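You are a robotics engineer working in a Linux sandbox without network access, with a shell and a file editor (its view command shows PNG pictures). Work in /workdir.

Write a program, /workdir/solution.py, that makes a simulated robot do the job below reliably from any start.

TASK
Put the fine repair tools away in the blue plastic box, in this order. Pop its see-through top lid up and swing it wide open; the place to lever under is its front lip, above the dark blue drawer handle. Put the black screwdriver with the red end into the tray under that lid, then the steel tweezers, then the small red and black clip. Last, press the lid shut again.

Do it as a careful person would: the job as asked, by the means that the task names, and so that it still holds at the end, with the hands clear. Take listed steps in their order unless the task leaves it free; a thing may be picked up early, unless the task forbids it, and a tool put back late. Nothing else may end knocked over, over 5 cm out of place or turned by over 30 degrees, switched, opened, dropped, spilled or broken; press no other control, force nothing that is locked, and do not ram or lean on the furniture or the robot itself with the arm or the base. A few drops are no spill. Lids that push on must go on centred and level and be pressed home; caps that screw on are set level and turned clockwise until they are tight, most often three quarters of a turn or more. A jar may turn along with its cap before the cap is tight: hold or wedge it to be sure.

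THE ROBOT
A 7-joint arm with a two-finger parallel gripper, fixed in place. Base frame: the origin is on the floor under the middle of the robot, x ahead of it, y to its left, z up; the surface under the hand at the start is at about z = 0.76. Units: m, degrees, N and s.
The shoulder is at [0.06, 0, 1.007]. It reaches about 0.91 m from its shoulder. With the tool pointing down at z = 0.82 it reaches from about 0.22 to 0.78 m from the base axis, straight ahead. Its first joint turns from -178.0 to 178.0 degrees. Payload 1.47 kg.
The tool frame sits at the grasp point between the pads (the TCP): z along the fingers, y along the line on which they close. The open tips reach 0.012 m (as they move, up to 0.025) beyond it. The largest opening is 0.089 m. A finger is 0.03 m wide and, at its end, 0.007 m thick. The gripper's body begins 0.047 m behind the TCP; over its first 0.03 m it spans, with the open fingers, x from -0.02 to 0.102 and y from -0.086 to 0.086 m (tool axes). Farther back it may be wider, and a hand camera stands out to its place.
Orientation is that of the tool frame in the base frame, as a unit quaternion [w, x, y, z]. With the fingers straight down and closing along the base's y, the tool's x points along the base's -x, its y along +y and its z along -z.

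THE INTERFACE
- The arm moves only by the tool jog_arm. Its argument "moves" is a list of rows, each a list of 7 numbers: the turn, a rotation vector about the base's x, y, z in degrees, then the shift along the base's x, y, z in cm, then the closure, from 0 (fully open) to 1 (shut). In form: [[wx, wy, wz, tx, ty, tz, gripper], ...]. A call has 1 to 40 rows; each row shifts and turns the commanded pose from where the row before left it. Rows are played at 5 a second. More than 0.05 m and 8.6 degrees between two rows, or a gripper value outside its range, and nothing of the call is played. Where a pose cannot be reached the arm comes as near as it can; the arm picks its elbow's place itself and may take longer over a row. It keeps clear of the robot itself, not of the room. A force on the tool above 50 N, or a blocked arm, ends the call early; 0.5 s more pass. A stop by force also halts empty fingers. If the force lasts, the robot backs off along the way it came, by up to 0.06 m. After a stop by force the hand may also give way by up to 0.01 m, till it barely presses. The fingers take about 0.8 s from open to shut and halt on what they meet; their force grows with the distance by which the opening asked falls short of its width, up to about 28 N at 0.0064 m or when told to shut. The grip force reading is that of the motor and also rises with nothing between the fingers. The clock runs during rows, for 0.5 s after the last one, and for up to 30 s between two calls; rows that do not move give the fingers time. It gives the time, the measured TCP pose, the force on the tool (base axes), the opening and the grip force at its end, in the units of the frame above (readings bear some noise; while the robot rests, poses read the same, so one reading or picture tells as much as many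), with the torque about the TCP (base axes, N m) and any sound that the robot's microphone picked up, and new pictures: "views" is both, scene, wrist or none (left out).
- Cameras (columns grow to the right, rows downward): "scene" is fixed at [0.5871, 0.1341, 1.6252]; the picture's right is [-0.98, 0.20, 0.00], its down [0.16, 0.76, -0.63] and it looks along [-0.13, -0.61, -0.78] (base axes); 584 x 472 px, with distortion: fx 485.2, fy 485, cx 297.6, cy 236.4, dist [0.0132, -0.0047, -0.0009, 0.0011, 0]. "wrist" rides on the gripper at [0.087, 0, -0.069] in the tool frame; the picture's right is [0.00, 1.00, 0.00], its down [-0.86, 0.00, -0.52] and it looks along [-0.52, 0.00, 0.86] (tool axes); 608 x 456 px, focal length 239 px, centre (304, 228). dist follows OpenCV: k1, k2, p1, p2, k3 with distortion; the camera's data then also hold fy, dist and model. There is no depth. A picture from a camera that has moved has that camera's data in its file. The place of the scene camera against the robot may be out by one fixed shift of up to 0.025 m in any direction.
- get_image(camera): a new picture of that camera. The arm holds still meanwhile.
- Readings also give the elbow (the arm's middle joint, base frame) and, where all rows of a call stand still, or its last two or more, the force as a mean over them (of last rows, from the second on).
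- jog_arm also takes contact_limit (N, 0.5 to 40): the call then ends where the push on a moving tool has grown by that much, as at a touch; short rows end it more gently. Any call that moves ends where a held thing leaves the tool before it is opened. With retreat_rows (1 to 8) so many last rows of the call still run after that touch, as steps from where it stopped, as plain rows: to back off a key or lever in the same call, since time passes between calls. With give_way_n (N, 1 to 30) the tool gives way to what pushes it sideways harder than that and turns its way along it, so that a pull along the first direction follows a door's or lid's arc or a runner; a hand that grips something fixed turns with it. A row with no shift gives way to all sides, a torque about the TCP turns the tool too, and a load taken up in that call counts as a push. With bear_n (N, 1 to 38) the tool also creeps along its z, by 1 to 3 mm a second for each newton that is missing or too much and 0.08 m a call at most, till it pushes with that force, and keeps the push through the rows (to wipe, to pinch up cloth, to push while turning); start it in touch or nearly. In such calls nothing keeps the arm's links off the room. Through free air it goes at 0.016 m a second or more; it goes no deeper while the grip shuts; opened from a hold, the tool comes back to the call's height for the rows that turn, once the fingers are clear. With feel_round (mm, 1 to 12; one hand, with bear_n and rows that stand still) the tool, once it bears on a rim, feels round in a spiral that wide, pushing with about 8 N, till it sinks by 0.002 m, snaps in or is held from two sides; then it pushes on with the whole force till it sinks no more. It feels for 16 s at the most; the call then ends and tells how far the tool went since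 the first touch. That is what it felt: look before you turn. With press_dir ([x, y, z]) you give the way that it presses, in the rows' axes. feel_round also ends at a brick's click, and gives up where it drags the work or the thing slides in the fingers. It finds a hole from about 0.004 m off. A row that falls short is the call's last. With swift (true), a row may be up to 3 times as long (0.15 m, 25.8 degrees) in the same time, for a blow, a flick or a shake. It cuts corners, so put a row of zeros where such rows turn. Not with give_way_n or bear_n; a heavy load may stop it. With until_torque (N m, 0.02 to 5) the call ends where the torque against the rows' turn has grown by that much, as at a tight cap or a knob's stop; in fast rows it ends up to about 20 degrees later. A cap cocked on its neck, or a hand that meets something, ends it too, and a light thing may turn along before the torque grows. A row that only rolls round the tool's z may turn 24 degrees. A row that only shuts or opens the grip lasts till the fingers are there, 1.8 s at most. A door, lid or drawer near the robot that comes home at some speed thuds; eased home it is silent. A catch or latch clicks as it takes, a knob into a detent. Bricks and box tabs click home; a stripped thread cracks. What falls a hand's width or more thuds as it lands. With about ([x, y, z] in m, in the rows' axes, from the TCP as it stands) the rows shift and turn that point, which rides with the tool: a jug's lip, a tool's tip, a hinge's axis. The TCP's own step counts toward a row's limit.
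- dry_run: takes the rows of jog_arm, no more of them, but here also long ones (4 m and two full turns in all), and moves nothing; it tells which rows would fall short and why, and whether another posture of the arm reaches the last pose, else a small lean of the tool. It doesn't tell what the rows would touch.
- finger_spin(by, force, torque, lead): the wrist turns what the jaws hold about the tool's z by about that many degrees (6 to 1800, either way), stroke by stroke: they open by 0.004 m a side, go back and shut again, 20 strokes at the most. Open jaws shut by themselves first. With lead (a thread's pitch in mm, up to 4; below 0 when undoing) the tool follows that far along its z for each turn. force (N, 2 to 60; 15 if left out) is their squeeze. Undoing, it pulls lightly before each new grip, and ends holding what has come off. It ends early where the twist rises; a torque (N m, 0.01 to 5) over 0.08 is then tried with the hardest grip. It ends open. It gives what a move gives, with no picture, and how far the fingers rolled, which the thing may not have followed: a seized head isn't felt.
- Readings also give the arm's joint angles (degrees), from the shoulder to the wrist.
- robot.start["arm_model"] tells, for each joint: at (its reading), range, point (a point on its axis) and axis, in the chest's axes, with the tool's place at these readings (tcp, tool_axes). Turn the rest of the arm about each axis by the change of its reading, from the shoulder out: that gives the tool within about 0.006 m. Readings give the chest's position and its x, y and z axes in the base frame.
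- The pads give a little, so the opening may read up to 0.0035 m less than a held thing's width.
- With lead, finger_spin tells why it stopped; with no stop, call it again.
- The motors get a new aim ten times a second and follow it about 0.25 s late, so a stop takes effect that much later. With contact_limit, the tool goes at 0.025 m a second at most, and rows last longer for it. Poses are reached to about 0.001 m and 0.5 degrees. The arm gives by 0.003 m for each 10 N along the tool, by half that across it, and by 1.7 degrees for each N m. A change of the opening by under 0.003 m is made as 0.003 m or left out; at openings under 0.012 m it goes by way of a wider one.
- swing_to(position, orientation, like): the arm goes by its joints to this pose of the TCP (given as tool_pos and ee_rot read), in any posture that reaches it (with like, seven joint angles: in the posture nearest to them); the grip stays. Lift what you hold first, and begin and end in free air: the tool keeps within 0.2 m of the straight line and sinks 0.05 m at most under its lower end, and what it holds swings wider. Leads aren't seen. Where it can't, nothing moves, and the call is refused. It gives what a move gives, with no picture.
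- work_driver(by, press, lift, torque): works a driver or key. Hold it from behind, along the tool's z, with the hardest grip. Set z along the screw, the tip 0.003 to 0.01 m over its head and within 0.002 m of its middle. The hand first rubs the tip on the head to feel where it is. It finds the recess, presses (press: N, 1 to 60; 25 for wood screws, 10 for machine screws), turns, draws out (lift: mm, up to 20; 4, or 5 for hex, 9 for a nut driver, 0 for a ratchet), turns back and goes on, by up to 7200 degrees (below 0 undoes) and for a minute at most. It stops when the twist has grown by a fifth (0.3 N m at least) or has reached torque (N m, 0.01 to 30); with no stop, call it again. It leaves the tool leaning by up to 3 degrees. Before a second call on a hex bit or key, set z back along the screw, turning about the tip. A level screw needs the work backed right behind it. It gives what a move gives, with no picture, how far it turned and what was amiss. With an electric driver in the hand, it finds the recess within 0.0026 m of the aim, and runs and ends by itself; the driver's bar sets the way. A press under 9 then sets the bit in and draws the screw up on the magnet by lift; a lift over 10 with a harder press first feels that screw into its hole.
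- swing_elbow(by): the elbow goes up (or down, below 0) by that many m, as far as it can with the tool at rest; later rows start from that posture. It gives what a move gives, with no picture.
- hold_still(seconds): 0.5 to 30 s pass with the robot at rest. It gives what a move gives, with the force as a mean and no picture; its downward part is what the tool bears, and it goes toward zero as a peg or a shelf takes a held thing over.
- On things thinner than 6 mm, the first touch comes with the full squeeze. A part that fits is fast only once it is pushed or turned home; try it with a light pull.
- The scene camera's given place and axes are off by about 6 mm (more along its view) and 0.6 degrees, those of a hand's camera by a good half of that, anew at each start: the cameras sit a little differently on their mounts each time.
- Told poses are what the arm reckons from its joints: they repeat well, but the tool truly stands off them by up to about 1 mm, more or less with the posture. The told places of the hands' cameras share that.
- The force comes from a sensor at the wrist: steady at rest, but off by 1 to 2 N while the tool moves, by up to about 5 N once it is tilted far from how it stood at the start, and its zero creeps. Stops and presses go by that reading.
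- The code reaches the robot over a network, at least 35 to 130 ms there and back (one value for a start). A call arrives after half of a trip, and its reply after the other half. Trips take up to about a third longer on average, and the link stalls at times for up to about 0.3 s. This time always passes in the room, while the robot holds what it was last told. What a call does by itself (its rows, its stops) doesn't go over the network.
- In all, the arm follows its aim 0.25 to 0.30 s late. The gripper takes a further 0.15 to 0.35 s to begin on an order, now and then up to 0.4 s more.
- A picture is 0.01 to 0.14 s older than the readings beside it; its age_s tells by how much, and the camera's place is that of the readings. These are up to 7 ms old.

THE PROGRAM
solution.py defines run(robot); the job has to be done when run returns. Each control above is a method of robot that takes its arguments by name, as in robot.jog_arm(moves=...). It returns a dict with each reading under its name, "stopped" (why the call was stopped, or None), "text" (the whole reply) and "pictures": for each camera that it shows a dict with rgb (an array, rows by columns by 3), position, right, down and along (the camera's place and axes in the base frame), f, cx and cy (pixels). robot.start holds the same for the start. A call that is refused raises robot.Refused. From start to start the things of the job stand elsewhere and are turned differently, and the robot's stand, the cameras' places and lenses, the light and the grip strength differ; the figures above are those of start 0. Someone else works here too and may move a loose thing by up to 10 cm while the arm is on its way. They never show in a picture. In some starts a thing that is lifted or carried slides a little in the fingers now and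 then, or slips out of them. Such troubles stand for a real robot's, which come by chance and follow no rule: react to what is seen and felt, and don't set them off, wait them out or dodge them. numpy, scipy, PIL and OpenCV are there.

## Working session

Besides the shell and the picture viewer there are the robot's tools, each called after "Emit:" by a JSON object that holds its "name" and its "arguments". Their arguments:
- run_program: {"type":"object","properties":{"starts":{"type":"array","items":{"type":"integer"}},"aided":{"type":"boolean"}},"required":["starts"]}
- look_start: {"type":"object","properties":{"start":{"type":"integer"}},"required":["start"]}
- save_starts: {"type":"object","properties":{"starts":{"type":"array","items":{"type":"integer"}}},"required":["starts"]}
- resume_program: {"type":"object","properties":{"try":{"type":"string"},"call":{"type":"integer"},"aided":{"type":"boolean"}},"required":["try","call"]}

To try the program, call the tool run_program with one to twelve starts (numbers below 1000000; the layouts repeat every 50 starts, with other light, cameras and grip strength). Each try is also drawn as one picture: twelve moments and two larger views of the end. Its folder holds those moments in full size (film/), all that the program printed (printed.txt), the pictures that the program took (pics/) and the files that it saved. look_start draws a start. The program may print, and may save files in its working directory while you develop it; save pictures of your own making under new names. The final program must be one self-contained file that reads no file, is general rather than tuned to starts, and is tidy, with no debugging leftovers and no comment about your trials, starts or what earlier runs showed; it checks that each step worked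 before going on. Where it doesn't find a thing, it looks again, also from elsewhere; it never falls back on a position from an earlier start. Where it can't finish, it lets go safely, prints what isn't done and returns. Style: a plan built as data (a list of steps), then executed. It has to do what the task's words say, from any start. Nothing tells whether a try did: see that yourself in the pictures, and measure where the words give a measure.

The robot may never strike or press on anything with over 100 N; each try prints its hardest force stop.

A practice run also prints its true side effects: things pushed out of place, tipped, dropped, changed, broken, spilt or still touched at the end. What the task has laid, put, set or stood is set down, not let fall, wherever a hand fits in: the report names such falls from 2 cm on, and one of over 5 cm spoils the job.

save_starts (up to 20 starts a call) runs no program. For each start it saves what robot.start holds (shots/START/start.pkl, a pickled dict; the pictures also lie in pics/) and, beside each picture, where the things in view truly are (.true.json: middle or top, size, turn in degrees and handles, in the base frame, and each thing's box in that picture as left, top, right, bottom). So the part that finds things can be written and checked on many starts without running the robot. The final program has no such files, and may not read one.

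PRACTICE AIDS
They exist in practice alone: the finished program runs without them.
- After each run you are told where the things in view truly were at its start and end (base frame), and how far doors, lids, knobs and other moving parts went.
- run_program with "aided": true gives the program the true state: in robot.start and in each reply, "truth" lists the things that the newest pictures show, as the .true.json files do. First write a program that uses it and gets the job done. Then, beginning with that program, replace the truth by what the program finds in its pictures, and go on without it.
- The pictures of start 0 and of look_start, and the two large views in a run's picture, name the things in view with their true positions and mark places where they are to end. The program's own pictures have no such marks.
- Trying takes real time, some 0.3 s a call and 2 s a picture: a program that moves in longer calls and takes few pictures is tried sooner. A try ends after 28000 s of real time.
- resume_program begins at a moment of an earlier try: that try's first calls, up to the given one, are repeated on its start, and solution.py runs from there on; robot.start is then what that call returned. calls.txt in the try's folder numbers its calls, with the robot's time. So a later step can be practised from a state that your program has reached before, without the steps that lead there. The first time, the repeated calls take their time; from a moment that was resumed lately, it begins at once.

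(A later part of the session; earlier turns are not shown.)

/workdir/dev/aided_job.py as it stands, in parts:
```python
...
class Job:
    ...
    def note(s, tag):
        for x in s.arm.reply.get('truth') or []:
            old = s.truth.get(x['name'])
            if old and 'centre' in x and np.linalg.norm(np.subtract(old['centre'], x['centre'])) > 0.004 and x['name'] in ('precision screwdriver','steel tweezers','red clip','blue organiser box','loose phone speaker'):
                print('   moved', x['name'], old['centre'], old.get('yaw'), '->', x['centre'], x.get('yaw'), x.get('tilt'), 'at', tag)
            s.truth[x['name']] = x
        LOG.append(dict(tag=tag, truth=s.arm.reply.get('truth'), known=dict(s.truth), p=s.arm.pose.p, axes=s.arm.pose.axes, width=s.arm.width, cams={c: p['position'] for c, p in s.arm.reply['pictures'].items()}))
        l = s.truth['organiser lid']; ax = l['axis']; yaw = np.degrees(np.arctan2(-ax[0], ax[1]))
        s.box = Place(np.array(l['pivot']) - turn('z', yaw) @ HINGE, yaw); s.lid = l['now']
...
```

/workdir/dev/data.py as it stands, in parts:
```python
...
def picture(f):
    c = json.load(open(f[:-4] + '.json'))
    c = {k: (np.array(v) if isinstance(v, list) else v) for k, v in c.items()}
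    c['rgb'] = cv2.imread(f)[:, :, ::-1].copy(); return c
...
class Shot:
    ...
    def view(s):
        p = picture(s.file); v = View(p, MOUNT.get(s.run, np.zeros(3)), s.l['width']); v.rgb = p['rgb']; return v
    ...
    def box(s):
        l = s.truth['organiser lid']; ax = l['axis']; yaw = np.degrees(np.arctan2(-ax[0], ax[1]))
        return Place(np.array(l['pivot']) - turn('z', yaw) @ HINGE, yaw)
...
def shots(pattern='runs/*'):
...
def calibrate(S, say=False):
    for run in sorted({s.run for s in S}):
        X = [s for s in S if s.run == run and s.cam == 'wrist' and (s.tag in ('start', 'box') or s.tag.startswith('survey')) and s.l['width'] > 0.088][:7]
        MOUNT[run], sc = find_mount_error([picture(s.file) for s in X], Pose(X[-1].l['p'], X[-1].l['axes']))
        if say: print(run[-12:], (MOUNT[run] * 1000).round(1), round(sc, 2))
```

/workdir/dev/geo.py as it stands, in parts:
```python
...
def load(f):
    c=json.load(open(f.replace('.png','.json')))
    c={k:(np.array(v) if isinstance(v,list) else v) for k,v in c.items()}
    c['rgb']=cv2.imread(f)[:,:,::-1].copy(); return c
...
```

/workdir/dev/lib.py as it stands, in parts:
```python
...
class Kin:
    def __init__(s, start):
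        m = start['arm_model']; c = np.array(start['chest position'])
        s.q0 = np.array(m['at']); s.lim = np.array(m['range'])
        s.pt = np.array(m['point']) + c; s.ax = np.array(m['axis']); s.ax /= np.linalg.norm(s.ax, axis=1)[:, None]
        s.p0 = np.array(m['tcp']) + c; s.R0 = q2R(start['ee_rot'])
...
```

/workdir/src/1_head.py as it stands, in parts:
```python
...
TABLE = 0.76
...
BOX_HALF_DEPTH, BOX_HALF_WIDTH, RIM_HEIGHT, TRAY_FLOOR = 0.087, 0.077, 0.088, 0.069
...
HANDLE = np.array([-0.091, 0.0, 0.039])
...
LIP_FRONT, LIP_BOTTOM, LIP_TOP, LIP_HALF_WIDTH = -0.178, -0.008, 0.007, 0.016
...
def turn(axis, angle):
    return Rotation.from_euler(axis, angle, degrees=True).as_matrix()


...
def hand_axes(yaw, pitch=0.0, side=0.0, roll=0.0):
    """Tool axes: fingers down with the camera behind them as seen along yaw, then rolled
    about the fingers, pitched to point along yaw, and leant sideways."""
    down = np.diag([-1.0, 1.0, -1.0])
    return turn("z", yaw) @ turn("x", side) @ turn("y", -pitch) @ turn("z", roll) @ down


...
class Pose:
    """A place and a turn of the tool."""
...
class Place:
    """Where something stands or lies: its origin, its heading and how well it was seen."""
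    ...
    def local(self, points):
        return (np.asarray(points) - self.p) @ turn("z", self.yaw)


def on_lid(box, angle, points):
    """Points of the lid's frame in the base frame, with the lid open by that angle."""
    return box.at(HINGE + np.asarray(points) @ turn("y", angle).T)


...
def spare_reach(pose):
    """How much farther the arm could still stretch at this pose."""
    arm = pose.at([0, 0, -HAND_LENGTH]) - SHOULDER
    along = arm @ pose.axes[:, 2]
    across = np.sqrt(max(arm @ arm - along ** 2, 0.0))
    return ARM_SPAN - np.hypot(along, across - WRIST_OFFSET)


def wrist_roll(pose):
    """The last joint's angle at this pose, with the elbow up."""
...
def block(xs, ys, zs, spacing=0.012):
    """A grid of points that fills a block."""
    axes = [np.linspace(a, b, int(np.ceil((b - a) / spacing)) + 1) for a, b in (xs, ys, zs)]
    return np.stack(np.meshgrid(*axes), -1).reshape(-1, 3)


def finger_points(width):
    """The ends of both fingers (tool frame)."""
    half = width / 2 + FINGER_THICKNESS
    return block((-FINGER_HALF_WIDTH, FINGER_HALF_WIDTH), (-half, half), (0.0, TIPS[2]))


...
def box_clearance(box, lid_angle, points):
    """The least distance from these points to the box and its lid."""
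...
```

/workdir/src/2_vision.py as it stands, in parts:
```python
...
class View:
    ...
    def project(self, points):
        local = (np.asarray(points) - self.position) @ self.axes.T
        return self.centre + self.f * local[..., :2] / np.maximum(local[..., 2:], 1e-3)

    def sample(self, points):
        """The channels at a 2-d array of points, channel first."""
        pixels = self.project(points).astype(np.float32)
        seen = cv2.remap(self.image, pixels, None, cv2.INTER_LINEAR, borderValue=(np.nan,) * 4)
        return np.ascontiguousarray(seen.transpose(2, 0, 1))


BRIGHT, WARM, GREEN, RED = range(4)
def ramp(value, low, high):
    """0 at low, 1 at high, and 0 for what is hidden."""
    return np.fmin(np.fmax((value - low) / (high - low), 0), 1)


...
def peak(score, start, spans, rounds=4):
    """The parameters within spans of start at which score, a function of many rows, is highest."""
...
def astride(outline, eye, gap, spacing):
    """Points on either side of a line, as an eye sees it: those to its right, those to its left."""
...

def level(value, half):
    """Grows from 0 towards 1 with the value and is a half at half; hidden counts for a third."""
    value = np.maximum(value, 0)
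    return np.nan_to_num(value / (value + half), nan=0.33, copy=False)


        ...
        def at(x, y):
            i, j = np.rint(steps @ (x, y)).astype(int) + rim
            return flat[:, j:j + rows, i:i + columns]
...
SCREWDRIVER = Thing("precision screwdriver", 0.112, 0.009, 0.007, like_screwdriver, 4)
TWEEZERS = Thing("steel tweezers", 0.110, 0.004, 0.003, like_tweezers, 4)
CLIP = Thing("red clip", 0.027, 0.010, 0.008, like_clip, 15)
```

View /workdir/v/a.png

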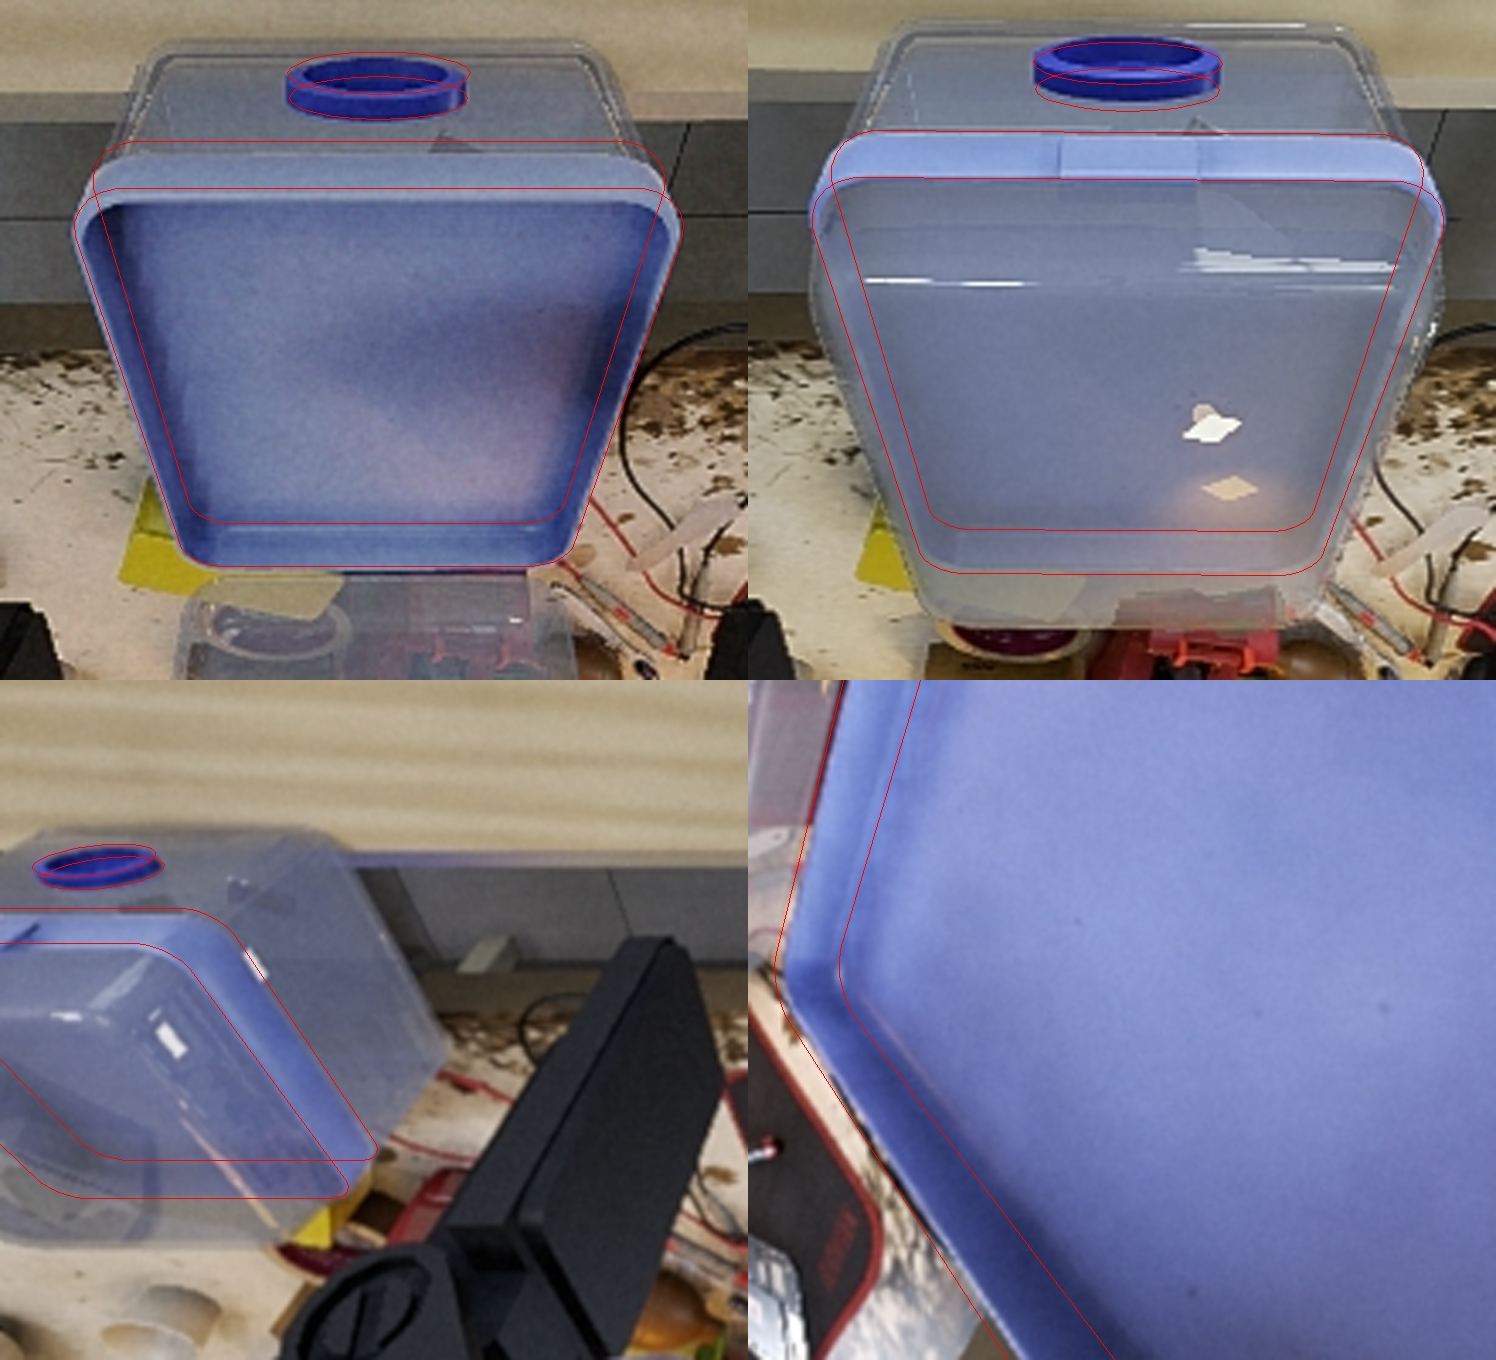

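```bash
cd /workdir; python3 - <<'E'
s=open('src/2_vision.py').read()
a=s.index('def level(')
s=s[:a]+'''# ------------------------------------------------------------------ seeing the box

def placed(rows, points):
    """Points of the box's frame in the base frame, for each row (x, y, yaw)."""
    turns = turn("z", rows[:, 2:])
    return points @ turns.transpose(0, 2, 1) + np.c_[rows[:, :2], np.full(len(rows), TABLE)][:, None]


def spot_box(view):
    """Roughly where the box stands: a dark blue handle under the middle of a blue tray's side."""
    handle = HANDLE + block((-0.002, 0.004), (-0.016, 0.016), (0, 0), 0.008)
    flanks = HANDLE + block((0, 0), (-0.042, 0.042), (0, 0), 0.1)
    tray = block((-0.07, 0.07), (-0.06, 0.06), (0.08, 0.08), 0.05)
    around = np.vstack([block((-0.06, 0.06), (-0.115, 0.115), (0.07, 0.07), 0.25), [[-0.14, 0, 0]]])
    best = Place(np.zeros(3), 0.0)
    for yaw in range(-80, 41, 10):
        rows = block(*SEARCHED, (yaw, yaw), 0.007)
        grip, beside, inside, outside = (-view.sample(placed(rows, points))[WARM] for points in (handle, flanks, tray, around))
        scores = (ramp(grip.mean(1) - beside.max(1), 0, 1.2)
                  * ramp(np.nan_to_num(inside).mean(1) - np.nan_to_num(outside).mean(1), 0, 0.8))
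        if scores.max() > best.score:
            best = Place(np.r_[rows[scores.argmax(), :2], TABLE], yaw, scores.max())
    return best


def fit_box(view, guess):
    """The place near the guess at which the outlines of the blue rim and handle fit the picture."""
    angles = np.radians(np.arange(7.5, 360, 15))
    circle = np.c_[np.cos(angles), np.sin(angles)]
    rounded = np.sign(circle) * [BOX_HALF_DEPTH - 0.017, BOX_HALF_WIDTH - 0.017] + 0.016 * circle
    rim = np.vstack([np.insert(rounded, 2, z, 1) for z in (TRAY_FLOOR - 0.001, RIM_HEIGHT)])
    handle = HANDLE + np.vstack([np.insert(circle * [0.025, 0.012], 0, x, 1) for x in (0, 0.007)])
    for gap, spans in ((0.004, (0.02, 0.02, 12)), (0.0015, (0.004, 0.004, 3))):
        pairs = []
        for body in (rim, handle):
            hull = cv2.convexHull(view.project(guess.at(body)).astype(np.float32), returnPoints=False)[:, 0]
            pairs.append(astride(body[np.r_[hull, hull[0]]], guess.local(view.position), gap, 0.005))
        outside, inside = np.hstack(pairs)

        def blue_within(rows):
            step = view.sample(placed(rows, outside)) - view.sample(placed(rows, inside))
            return np.nan_to_num(np.tanh(step[WARM] / 0.4)).mean(1)
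        (x, y, yaw), score = peak(blue_within, np.r_[guess.p[:2], guess.yaw], spans, 2)
        guess = Place(np.array([x, y, TABLE]), yaw, score)
    return guess


def tray_depth_of_blue(view, box):
    """How much bluer the tray's floor is than the rim. The lid greys it."""
    floor, rim = (block((-0.055, 0.03), (-0.055, 0.055), (TRAY_FLOOR, TRAY_FLOOR)),
                  block((-BOX_HALF_DEPTH, -BOX_HALF_DEPTH), (-0.055, 0.055), (0.074, 0.084), 0.005))
    warm_floor, warm_rim = (np.nanmedian(view.sample(box.at(points)[None])[WARM]) for points in (floor, rim))
    return warm_rim - warm_floor


def raised_lid(view, box):
    """The angle at which the lid's blue lip shows best, and how well."""
    angles = np.arange(45.0, 110.0)

    def blue(ys):
        points = block((LIP_FRONT + 0.001, LIP_FRONT + 0.001), ys, (LIP_BOTTOM + 0.003, LIP_TOP - 0.003), 0.003)
        return -view.sample(np.array([on_lid(box, angle, points) for angle in angles]))[WARM].mean(1)
    scores = np.nan_to_num(blue((-0.012, 0.012)) - np.maximum(blue((0.021, 0.03)), blue((-0.03, -0.021))))
    return angles[scores.argmax()], scores.max()


# ------------------------------------------------------------------ seeing the things

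'''+s[a:]
s=s.replace('''        pixels = self.project(points).astype(np.float32)
        seen = cv2.remap(self.image, pixels, None, cv2.INTER_LINEAR, borderValue=(np.nan,) * 4)
''','''        pixels = self.project(points).astype(np.float32)
        seen = cv2.remap(self.image, pixels, None, cv2.INTER_LINEAR, borderValue=(np.nan,) * 4)
''')
open('src/2_vision.py','w').write(s)
s=open('src/1_head.py').read()
s=s.replace('UP = np','SEARCHED = (0.15, 0.88), (-0.82, 0.15)\nUP = np',1)
open('src/1_head.py','w').write(s)
E
cat > dev/evbox.py <<'E'
exec(open('/workdir/dev/data.py').read())
import time
S=[s for s in shots(sys.argv[1] if len(sys.argv)>1 else 'runs/*') if s.cam=='wrist']; calibrate(S)
rng=np.random.default_rng(0); R={}
for s in S:
    k=s.tag.split(' ')[0]; b=s.box; v=s.view
    if k.startswith('survey'):
        t=time.time(); g=spot_box(v); e=np.linalg.norm(g.p-b.p)
        R.setdefault(k,[]).append(f"{g.score:.2f}{'' if e<0.02 and abs(g.yaw-b.yaw)<11 else 'X'}")
    if k in('box','tray','shut','opened','lifted','released'):
        f=fit_box(v,Place(b.p+[*rng.uniform(-.012,.012,2),0],b.yaw+rng.uniform(-8,8)))
        R.setdefault(k,[]).append([*(f.p-b.p)[:2]*1000,f.yaw-b.yaw,f.score,tray_depth_of_blue(v,f),s.lid,*raised_lid(v,f)])
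for k,r in R.items():
    if k.startswith('survey'): print(k,' '.join(r)); continue
    r=np.array(r); print(k,len(r),'\n mean',r.mean(0).round(2),'\n min ',r.min(0).round(2),'\n max ',r.max(0).round(2))
E
time python3 dev/evbox.py 2>&1 | grep -v Warn
```

```text
survey0 0.35 0.27 0.30 0.50 0.42 0.33 0.28 0.30 0.36X 0.24
survey1 0.33 0.25X 0.20 0.22X 0.33 0.25 0.28 0.26 0.27 0.32
survey2 0.46 0.33 0.42 0.57 0.60 0.48 0.37 0.32X 0.59 0.35X
box 10 
 mean [10.1  -8.42 -0.01  0.1   0.01  0.   60.3   0.13] 
 min  [-11.46 -21.42  -0.55   0.06  -0.01  -0.    45.     0.  ] 
 max  [17.26 19.12  0.75  0.14  0.05 -0.   68.    0.63]
lifted 10 
 mean [ -1.36 -12.82  -2.57   0.1     nan  61.53  56.5    0.16] 
 min  [-36.65 -34.96 -15.78   0.06    nan  -0.    45.     0.  ] 
 max  [22.4   8.9   2.11  0.15   nan 69.   70.    0.43]
opened 10 
 mean [ 8.67 -2.69 -0.1   0.12   nan 81.57 69.    0.15] 
 min  [ -8.75 -31.08  -5.7    0.07    nan  -0.    57.     0.02] 
 max  [20.52 22.56  3.28  0.14   nan 91.1  88.    0.42]
tray 35 
 mean [ 13.1  -12.22  -1.06   0.11  -0.02  88.1   63.71   0.01] 
 min  [-18.87 -23.37  -5.73   0.06  -0.11  -0.    45.     0.  ] 
 max  [26.62 24.22 14.81  0.14  0.31 91.2  69.    0.19]
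released 25 
 mean [ 4.42 -3.99 -0.08  0.1   0.24 90.71 45.    0.  ] 
 min  [-26.43 -22.69  -4.66   0.06  -0.14  89.9   45.     0.  ] 
 max  [35.24 21.54  9.56  0.17  0.81 91.2  45.    0.  ]
shut 7 
 mean [ 11.72 -11.46   0.45   0.11  -0.02   0.    59.57   0.11] 
 min  [ -9.05 -36.67  -0.84   0.07  -0.05  -0.    45.     0.  ] 
 max  [16.3  25.77  1.32  0.14  0.02 -0.   68.    0.52]
real	2m0.010s
user	1m58.866s
sys	0m6.917s
```

```bash
cd /workdir; sed -i 's/outside, inside = np.hstack(pairs)/inside, outside = np.hstack(pairs)/' src/2_vision.py; sed -i "s/else 'X'}\")/else 'X%.0f,%.0f'%(e*1000,g.yaw)}\")/" dev/evbox.py; time python3 dev/evbox.py 2>&1 | grep -v Warn
```

```text
survey0 0.35 0.27 0.30 0.50 0.42 0.33 0.28 0.30 0.36X28,20 0.24
survey1 0.33 0.25X55,40 0.20 0.22X28,-20 0.33 0.25 0.28 0.26 0.27 0.32
survey2 0.46 0.33 0.42 0.57 0.60 0.48 0.37 0.32X34,-20 0.59 0.35X34,-20
box 10 
 mean [-0.3   0.25  0.13  0.37 -0.14  0.   66.7   0.  ] 
 min  [-2.46 -1.05 -0.37  0.34 -0.26 -0.   64.    0.  ] 
 max  [ 1.48  1.36  1.21  0.41 -0.07 -0.   68.    0.  ]
lifted 10 
 mean [ 2.   -0.91  0.38  0.34   nan 61.53 71.9   0.36] 
 min  [-5.23 -3.45 -0.89  0.19   nan -0.   63.    0.05] 
 max  [ 39.07   1.3    2.88   0.39    nan  69.   108.     0.61]
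opened 10 
 mean [-1.62 -1.56  0.65  0.42   nan 81.57 91.8   0.41] 
 min  [-4.75 -5.08 -0.58  0.23   nan -0.   88.    0.01] 
 max  [  1.     2.4    1.33   0.46    nan  91.1  101.     0.63]
tray 35 
 mean [ 0.13 -1.06 -0.11  0.71  0.04 88.1  65.2   0.  ] 
 min  [-1.54 -2.39 -0.67  0.36 -0.08 -0.   50.    0.  ] 
 max  [ 2.17  0.36  0.38  0.77  0.13 91.2  69.    0.03]
released 25 
 mean [-0.05 -0.35  0.12  0.6   0.27 90.71 45.    0.  ] 
 min  [-1.66 -1.78 -0.59  0.54  0.03 89.9  45.    0.  ] 
 max  [ 1.94  0.85  0.89  0.67  0.81 91.2  45.    0.  ]
shut 7 
 mean [-0.06  0.19  0.23  0.36 -0.16  0.   66.86  0.  ] 
 min  [-1.41 -0.9  -0.34  0.33 -0.27 -0.   64.    0.  ] 
 max  [ 2.06  1.11  0.6   0.41 -0.1  -0.   69.    0.  ]
real	2m1.078s
user	1m58.322s
sys	0m8.563s
```

```bash
cd /workdir; python3 - <<'E'
exec(open('/workdir/dev/data.py').read())
s=pickle.load(open('shots/3/start.pkl','rb'))
print([j['range'] for j in s['arm_model']['joints']] if 'joints' in s['arm_model'] else s['arm_model'])
L=pickle.load(open('runs/009_start1/log.pkl','rb')); print(L[-1]['known']['organiser lid']); print(L[-1]['known']['organiser top tray'])
for bx,by in ((0.525,-0.42),(0.575,-0.42),(0.525,-0.57),(0.575,-0.57),(0.62,-0.62)):
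    b=Place(np.array([bx,by,TABLE]),0)
    pose=Pose(b.at([-0.09,0.07,0.26]),hand_axes(-18,25))
    cam=pose.at([0.087,0,-0.069]); ax=np.array([[0,1,0],[-0.856,0,-0.517],[-0.517,0,0.856]])@pose.axes.T
    P=np.vstack([b.at([HANDLE,[0.087,0.077,0.088],[0.087,-0.077,0.088],[-0.087,-0.077,0.088],[-0.087,0.077,0.088]]),[on_lid(b,a,[-0.178,0,0]) for a in (60,70,90,100)]])
    l=(P-cam)@ax.T
    print(bx,by,round(spare_reach(pose),3),round(wrist_roll(pose)),(239*l[:,:2]/l[:,2:]+[0,228]).round().tolist(), round(box_clearance(b,60,pose.at(finger_points(0.0888))),3))
import glob
for f in sorted(glob.glob('shots/*/pics/*scene.true.json'),key=lambda f:int(f.split('/')[1])):
    T={}
    for g in glob.glob(os.path.dirname(f)+'/*.true.json'):
        j=json.load(open(g)); j=j if isinstance(j,list) else j.get('things',j)
        for t in j: T[t['name']]=t
    b=T.get('blue organiser box'); 
    print(f.split('/')[1],b and b['centre'][:2],*[(np.subtract(T[n]['centre'],b['centre'])[:2].round(2).tolist(),round(T[n]['yaw'])) if n in T and b else None for n in('steel tweezers','red clip')],end=' | ')
E
```

```text
{'at': [-71.9, -12.3, -1.14, 85.41, -0.26, 106.89, 106.94], 'range': [[-175.0, 175.0], [-116.0, 118.0], [-175.0, 175.0], [-3.0, 181.0], [-175.0, 175.0], [-95.0, 178.0], [-175.0, 175.0]], 'point': [[0.06, 0.0, 0.0], [0.06, 0.0, 0.0], [0.0406, 0.0593, 0.2863], [0.0555, 0.0103, 0.2975], [0.144, -0.2818, 0.4711], [0.144, -0.2818, 0.4711], [0.1661, -0.3546, 0.3741]], 'axis': [[0.0, 0.0, 1.0], [0.9505, 0.3107, 0.0], [-0.0662, 0.2025, 0.977], [0.9564, 0.2922, 0.0042], [0.2784, -0.9155, 0.2905], [0.9568, 0.2909, -0.0002], [-0.0002, -0.0001, -1.0]], 'slides': [False, False, False, False, False, False, False], 'tcp': [0.1661, -0.3546, 0.2243], 'tool_axes': [[-1.0, 0.0005, 0.0002], [0.0005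, 1.0, -0.0001], [-0.0002, -0.0001, -1.0]]}
{'name': 'organiser lid', 'centre': [0.523, -0.52, 0.871], 'handles': [[0.434, -0.52, 0.842]], 'moves': 'turns', 'axis': [0.0, 1.0, 0.0], 'pivot': [0.611, -0.52, 0.848], 'now': -0.0, 'shut_open': [0.0, 95.0]}
{'name': 'organiser top tray', 'top': [0.524, -0.52, 0.829], 'size': [0.12, 0.14], 'yaw': -92.0}
0.525 -0.42 0.241 135 [[-65.0, 98.0], [43.0, 220.0], [-54.0, 238.0], [-138.0, 151.0], [9.0, 104.0], [-47.0, 326.0], [-34.0, 348.0], [-11.0, 366.0], [-2.0, 366.0]] 0.055
0.575 -0.42 0.212 143 [[-65.0, 98.0], [43.0, 220.0], [-54.0, 238.0], [-138.0, 151.0], [9.0, 104.0], [-47.0, 326.0], [-34.0, 348.0], [-11.0, 366.0], [-2.0, 366.0]] 0.055
0.525 -0.57 0.132 130 [[-65.0, 98.0], [43.0, 220.0], [-54.0, 238.0], [-138.0, 151.0], [9.0, 104.0], [-47.0, 326.0], [-34.0, 348.0], [-11.0, 366.0], [-2.0, 366.0]] 0.055
0.575 -0.57 0.108 136 [[-65.0, 98.0], [43.0, 220.0], [-54.0, 238.0], [-138.0, 151.0], [9.0, 104.0], [-47.0, 326.0], [-34.0, 348.0], [-11.0, 366.0], [-2.0, 366.0]] 0.055
0.62 -0.62 0.046 141 [[-65.0, 98.0], [43.0, 220.0], [-54.0, 238.0], [-138.0, 151.0], [9.0, 104.0], [-47.0, 326.0], [-34.0, 348.0], [-11.0, 366.0], [-2.0, 366.0]] 0.055
0 None None None | 1 None None None | 2 None None None | 3 None None None | 4 None None None | 5 None None None | 6 None None None | 7 None None None | 8 None None None | 9 None None None | 10 None None None | 11 None None None | 12 None None None | 13 None None None | 14 None None None | 15 None None None | 16 None None None | 17 None None None | 18 None None None | 19 None None None | 20 None None None | 21 None None None | 22 None None None | 23 None None None | 24 None None None | 25 [0.525, -0.47] ([-0.02, 0.29], 95) ([-0.08, 0.18], 83) | 26 [0.525, -0.52] ([-0.03, 0.39], 110) ([-0.2, 0.19], 32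) | 27 None None None | 28 None None None | 29 None None None | 30 None None None | 31 None None None | 32 None None None | 33 None None None | 34 None None None | 35 None None None | 36 None None None | 37 None None None | 38 None None None | 39 None None None | 
```

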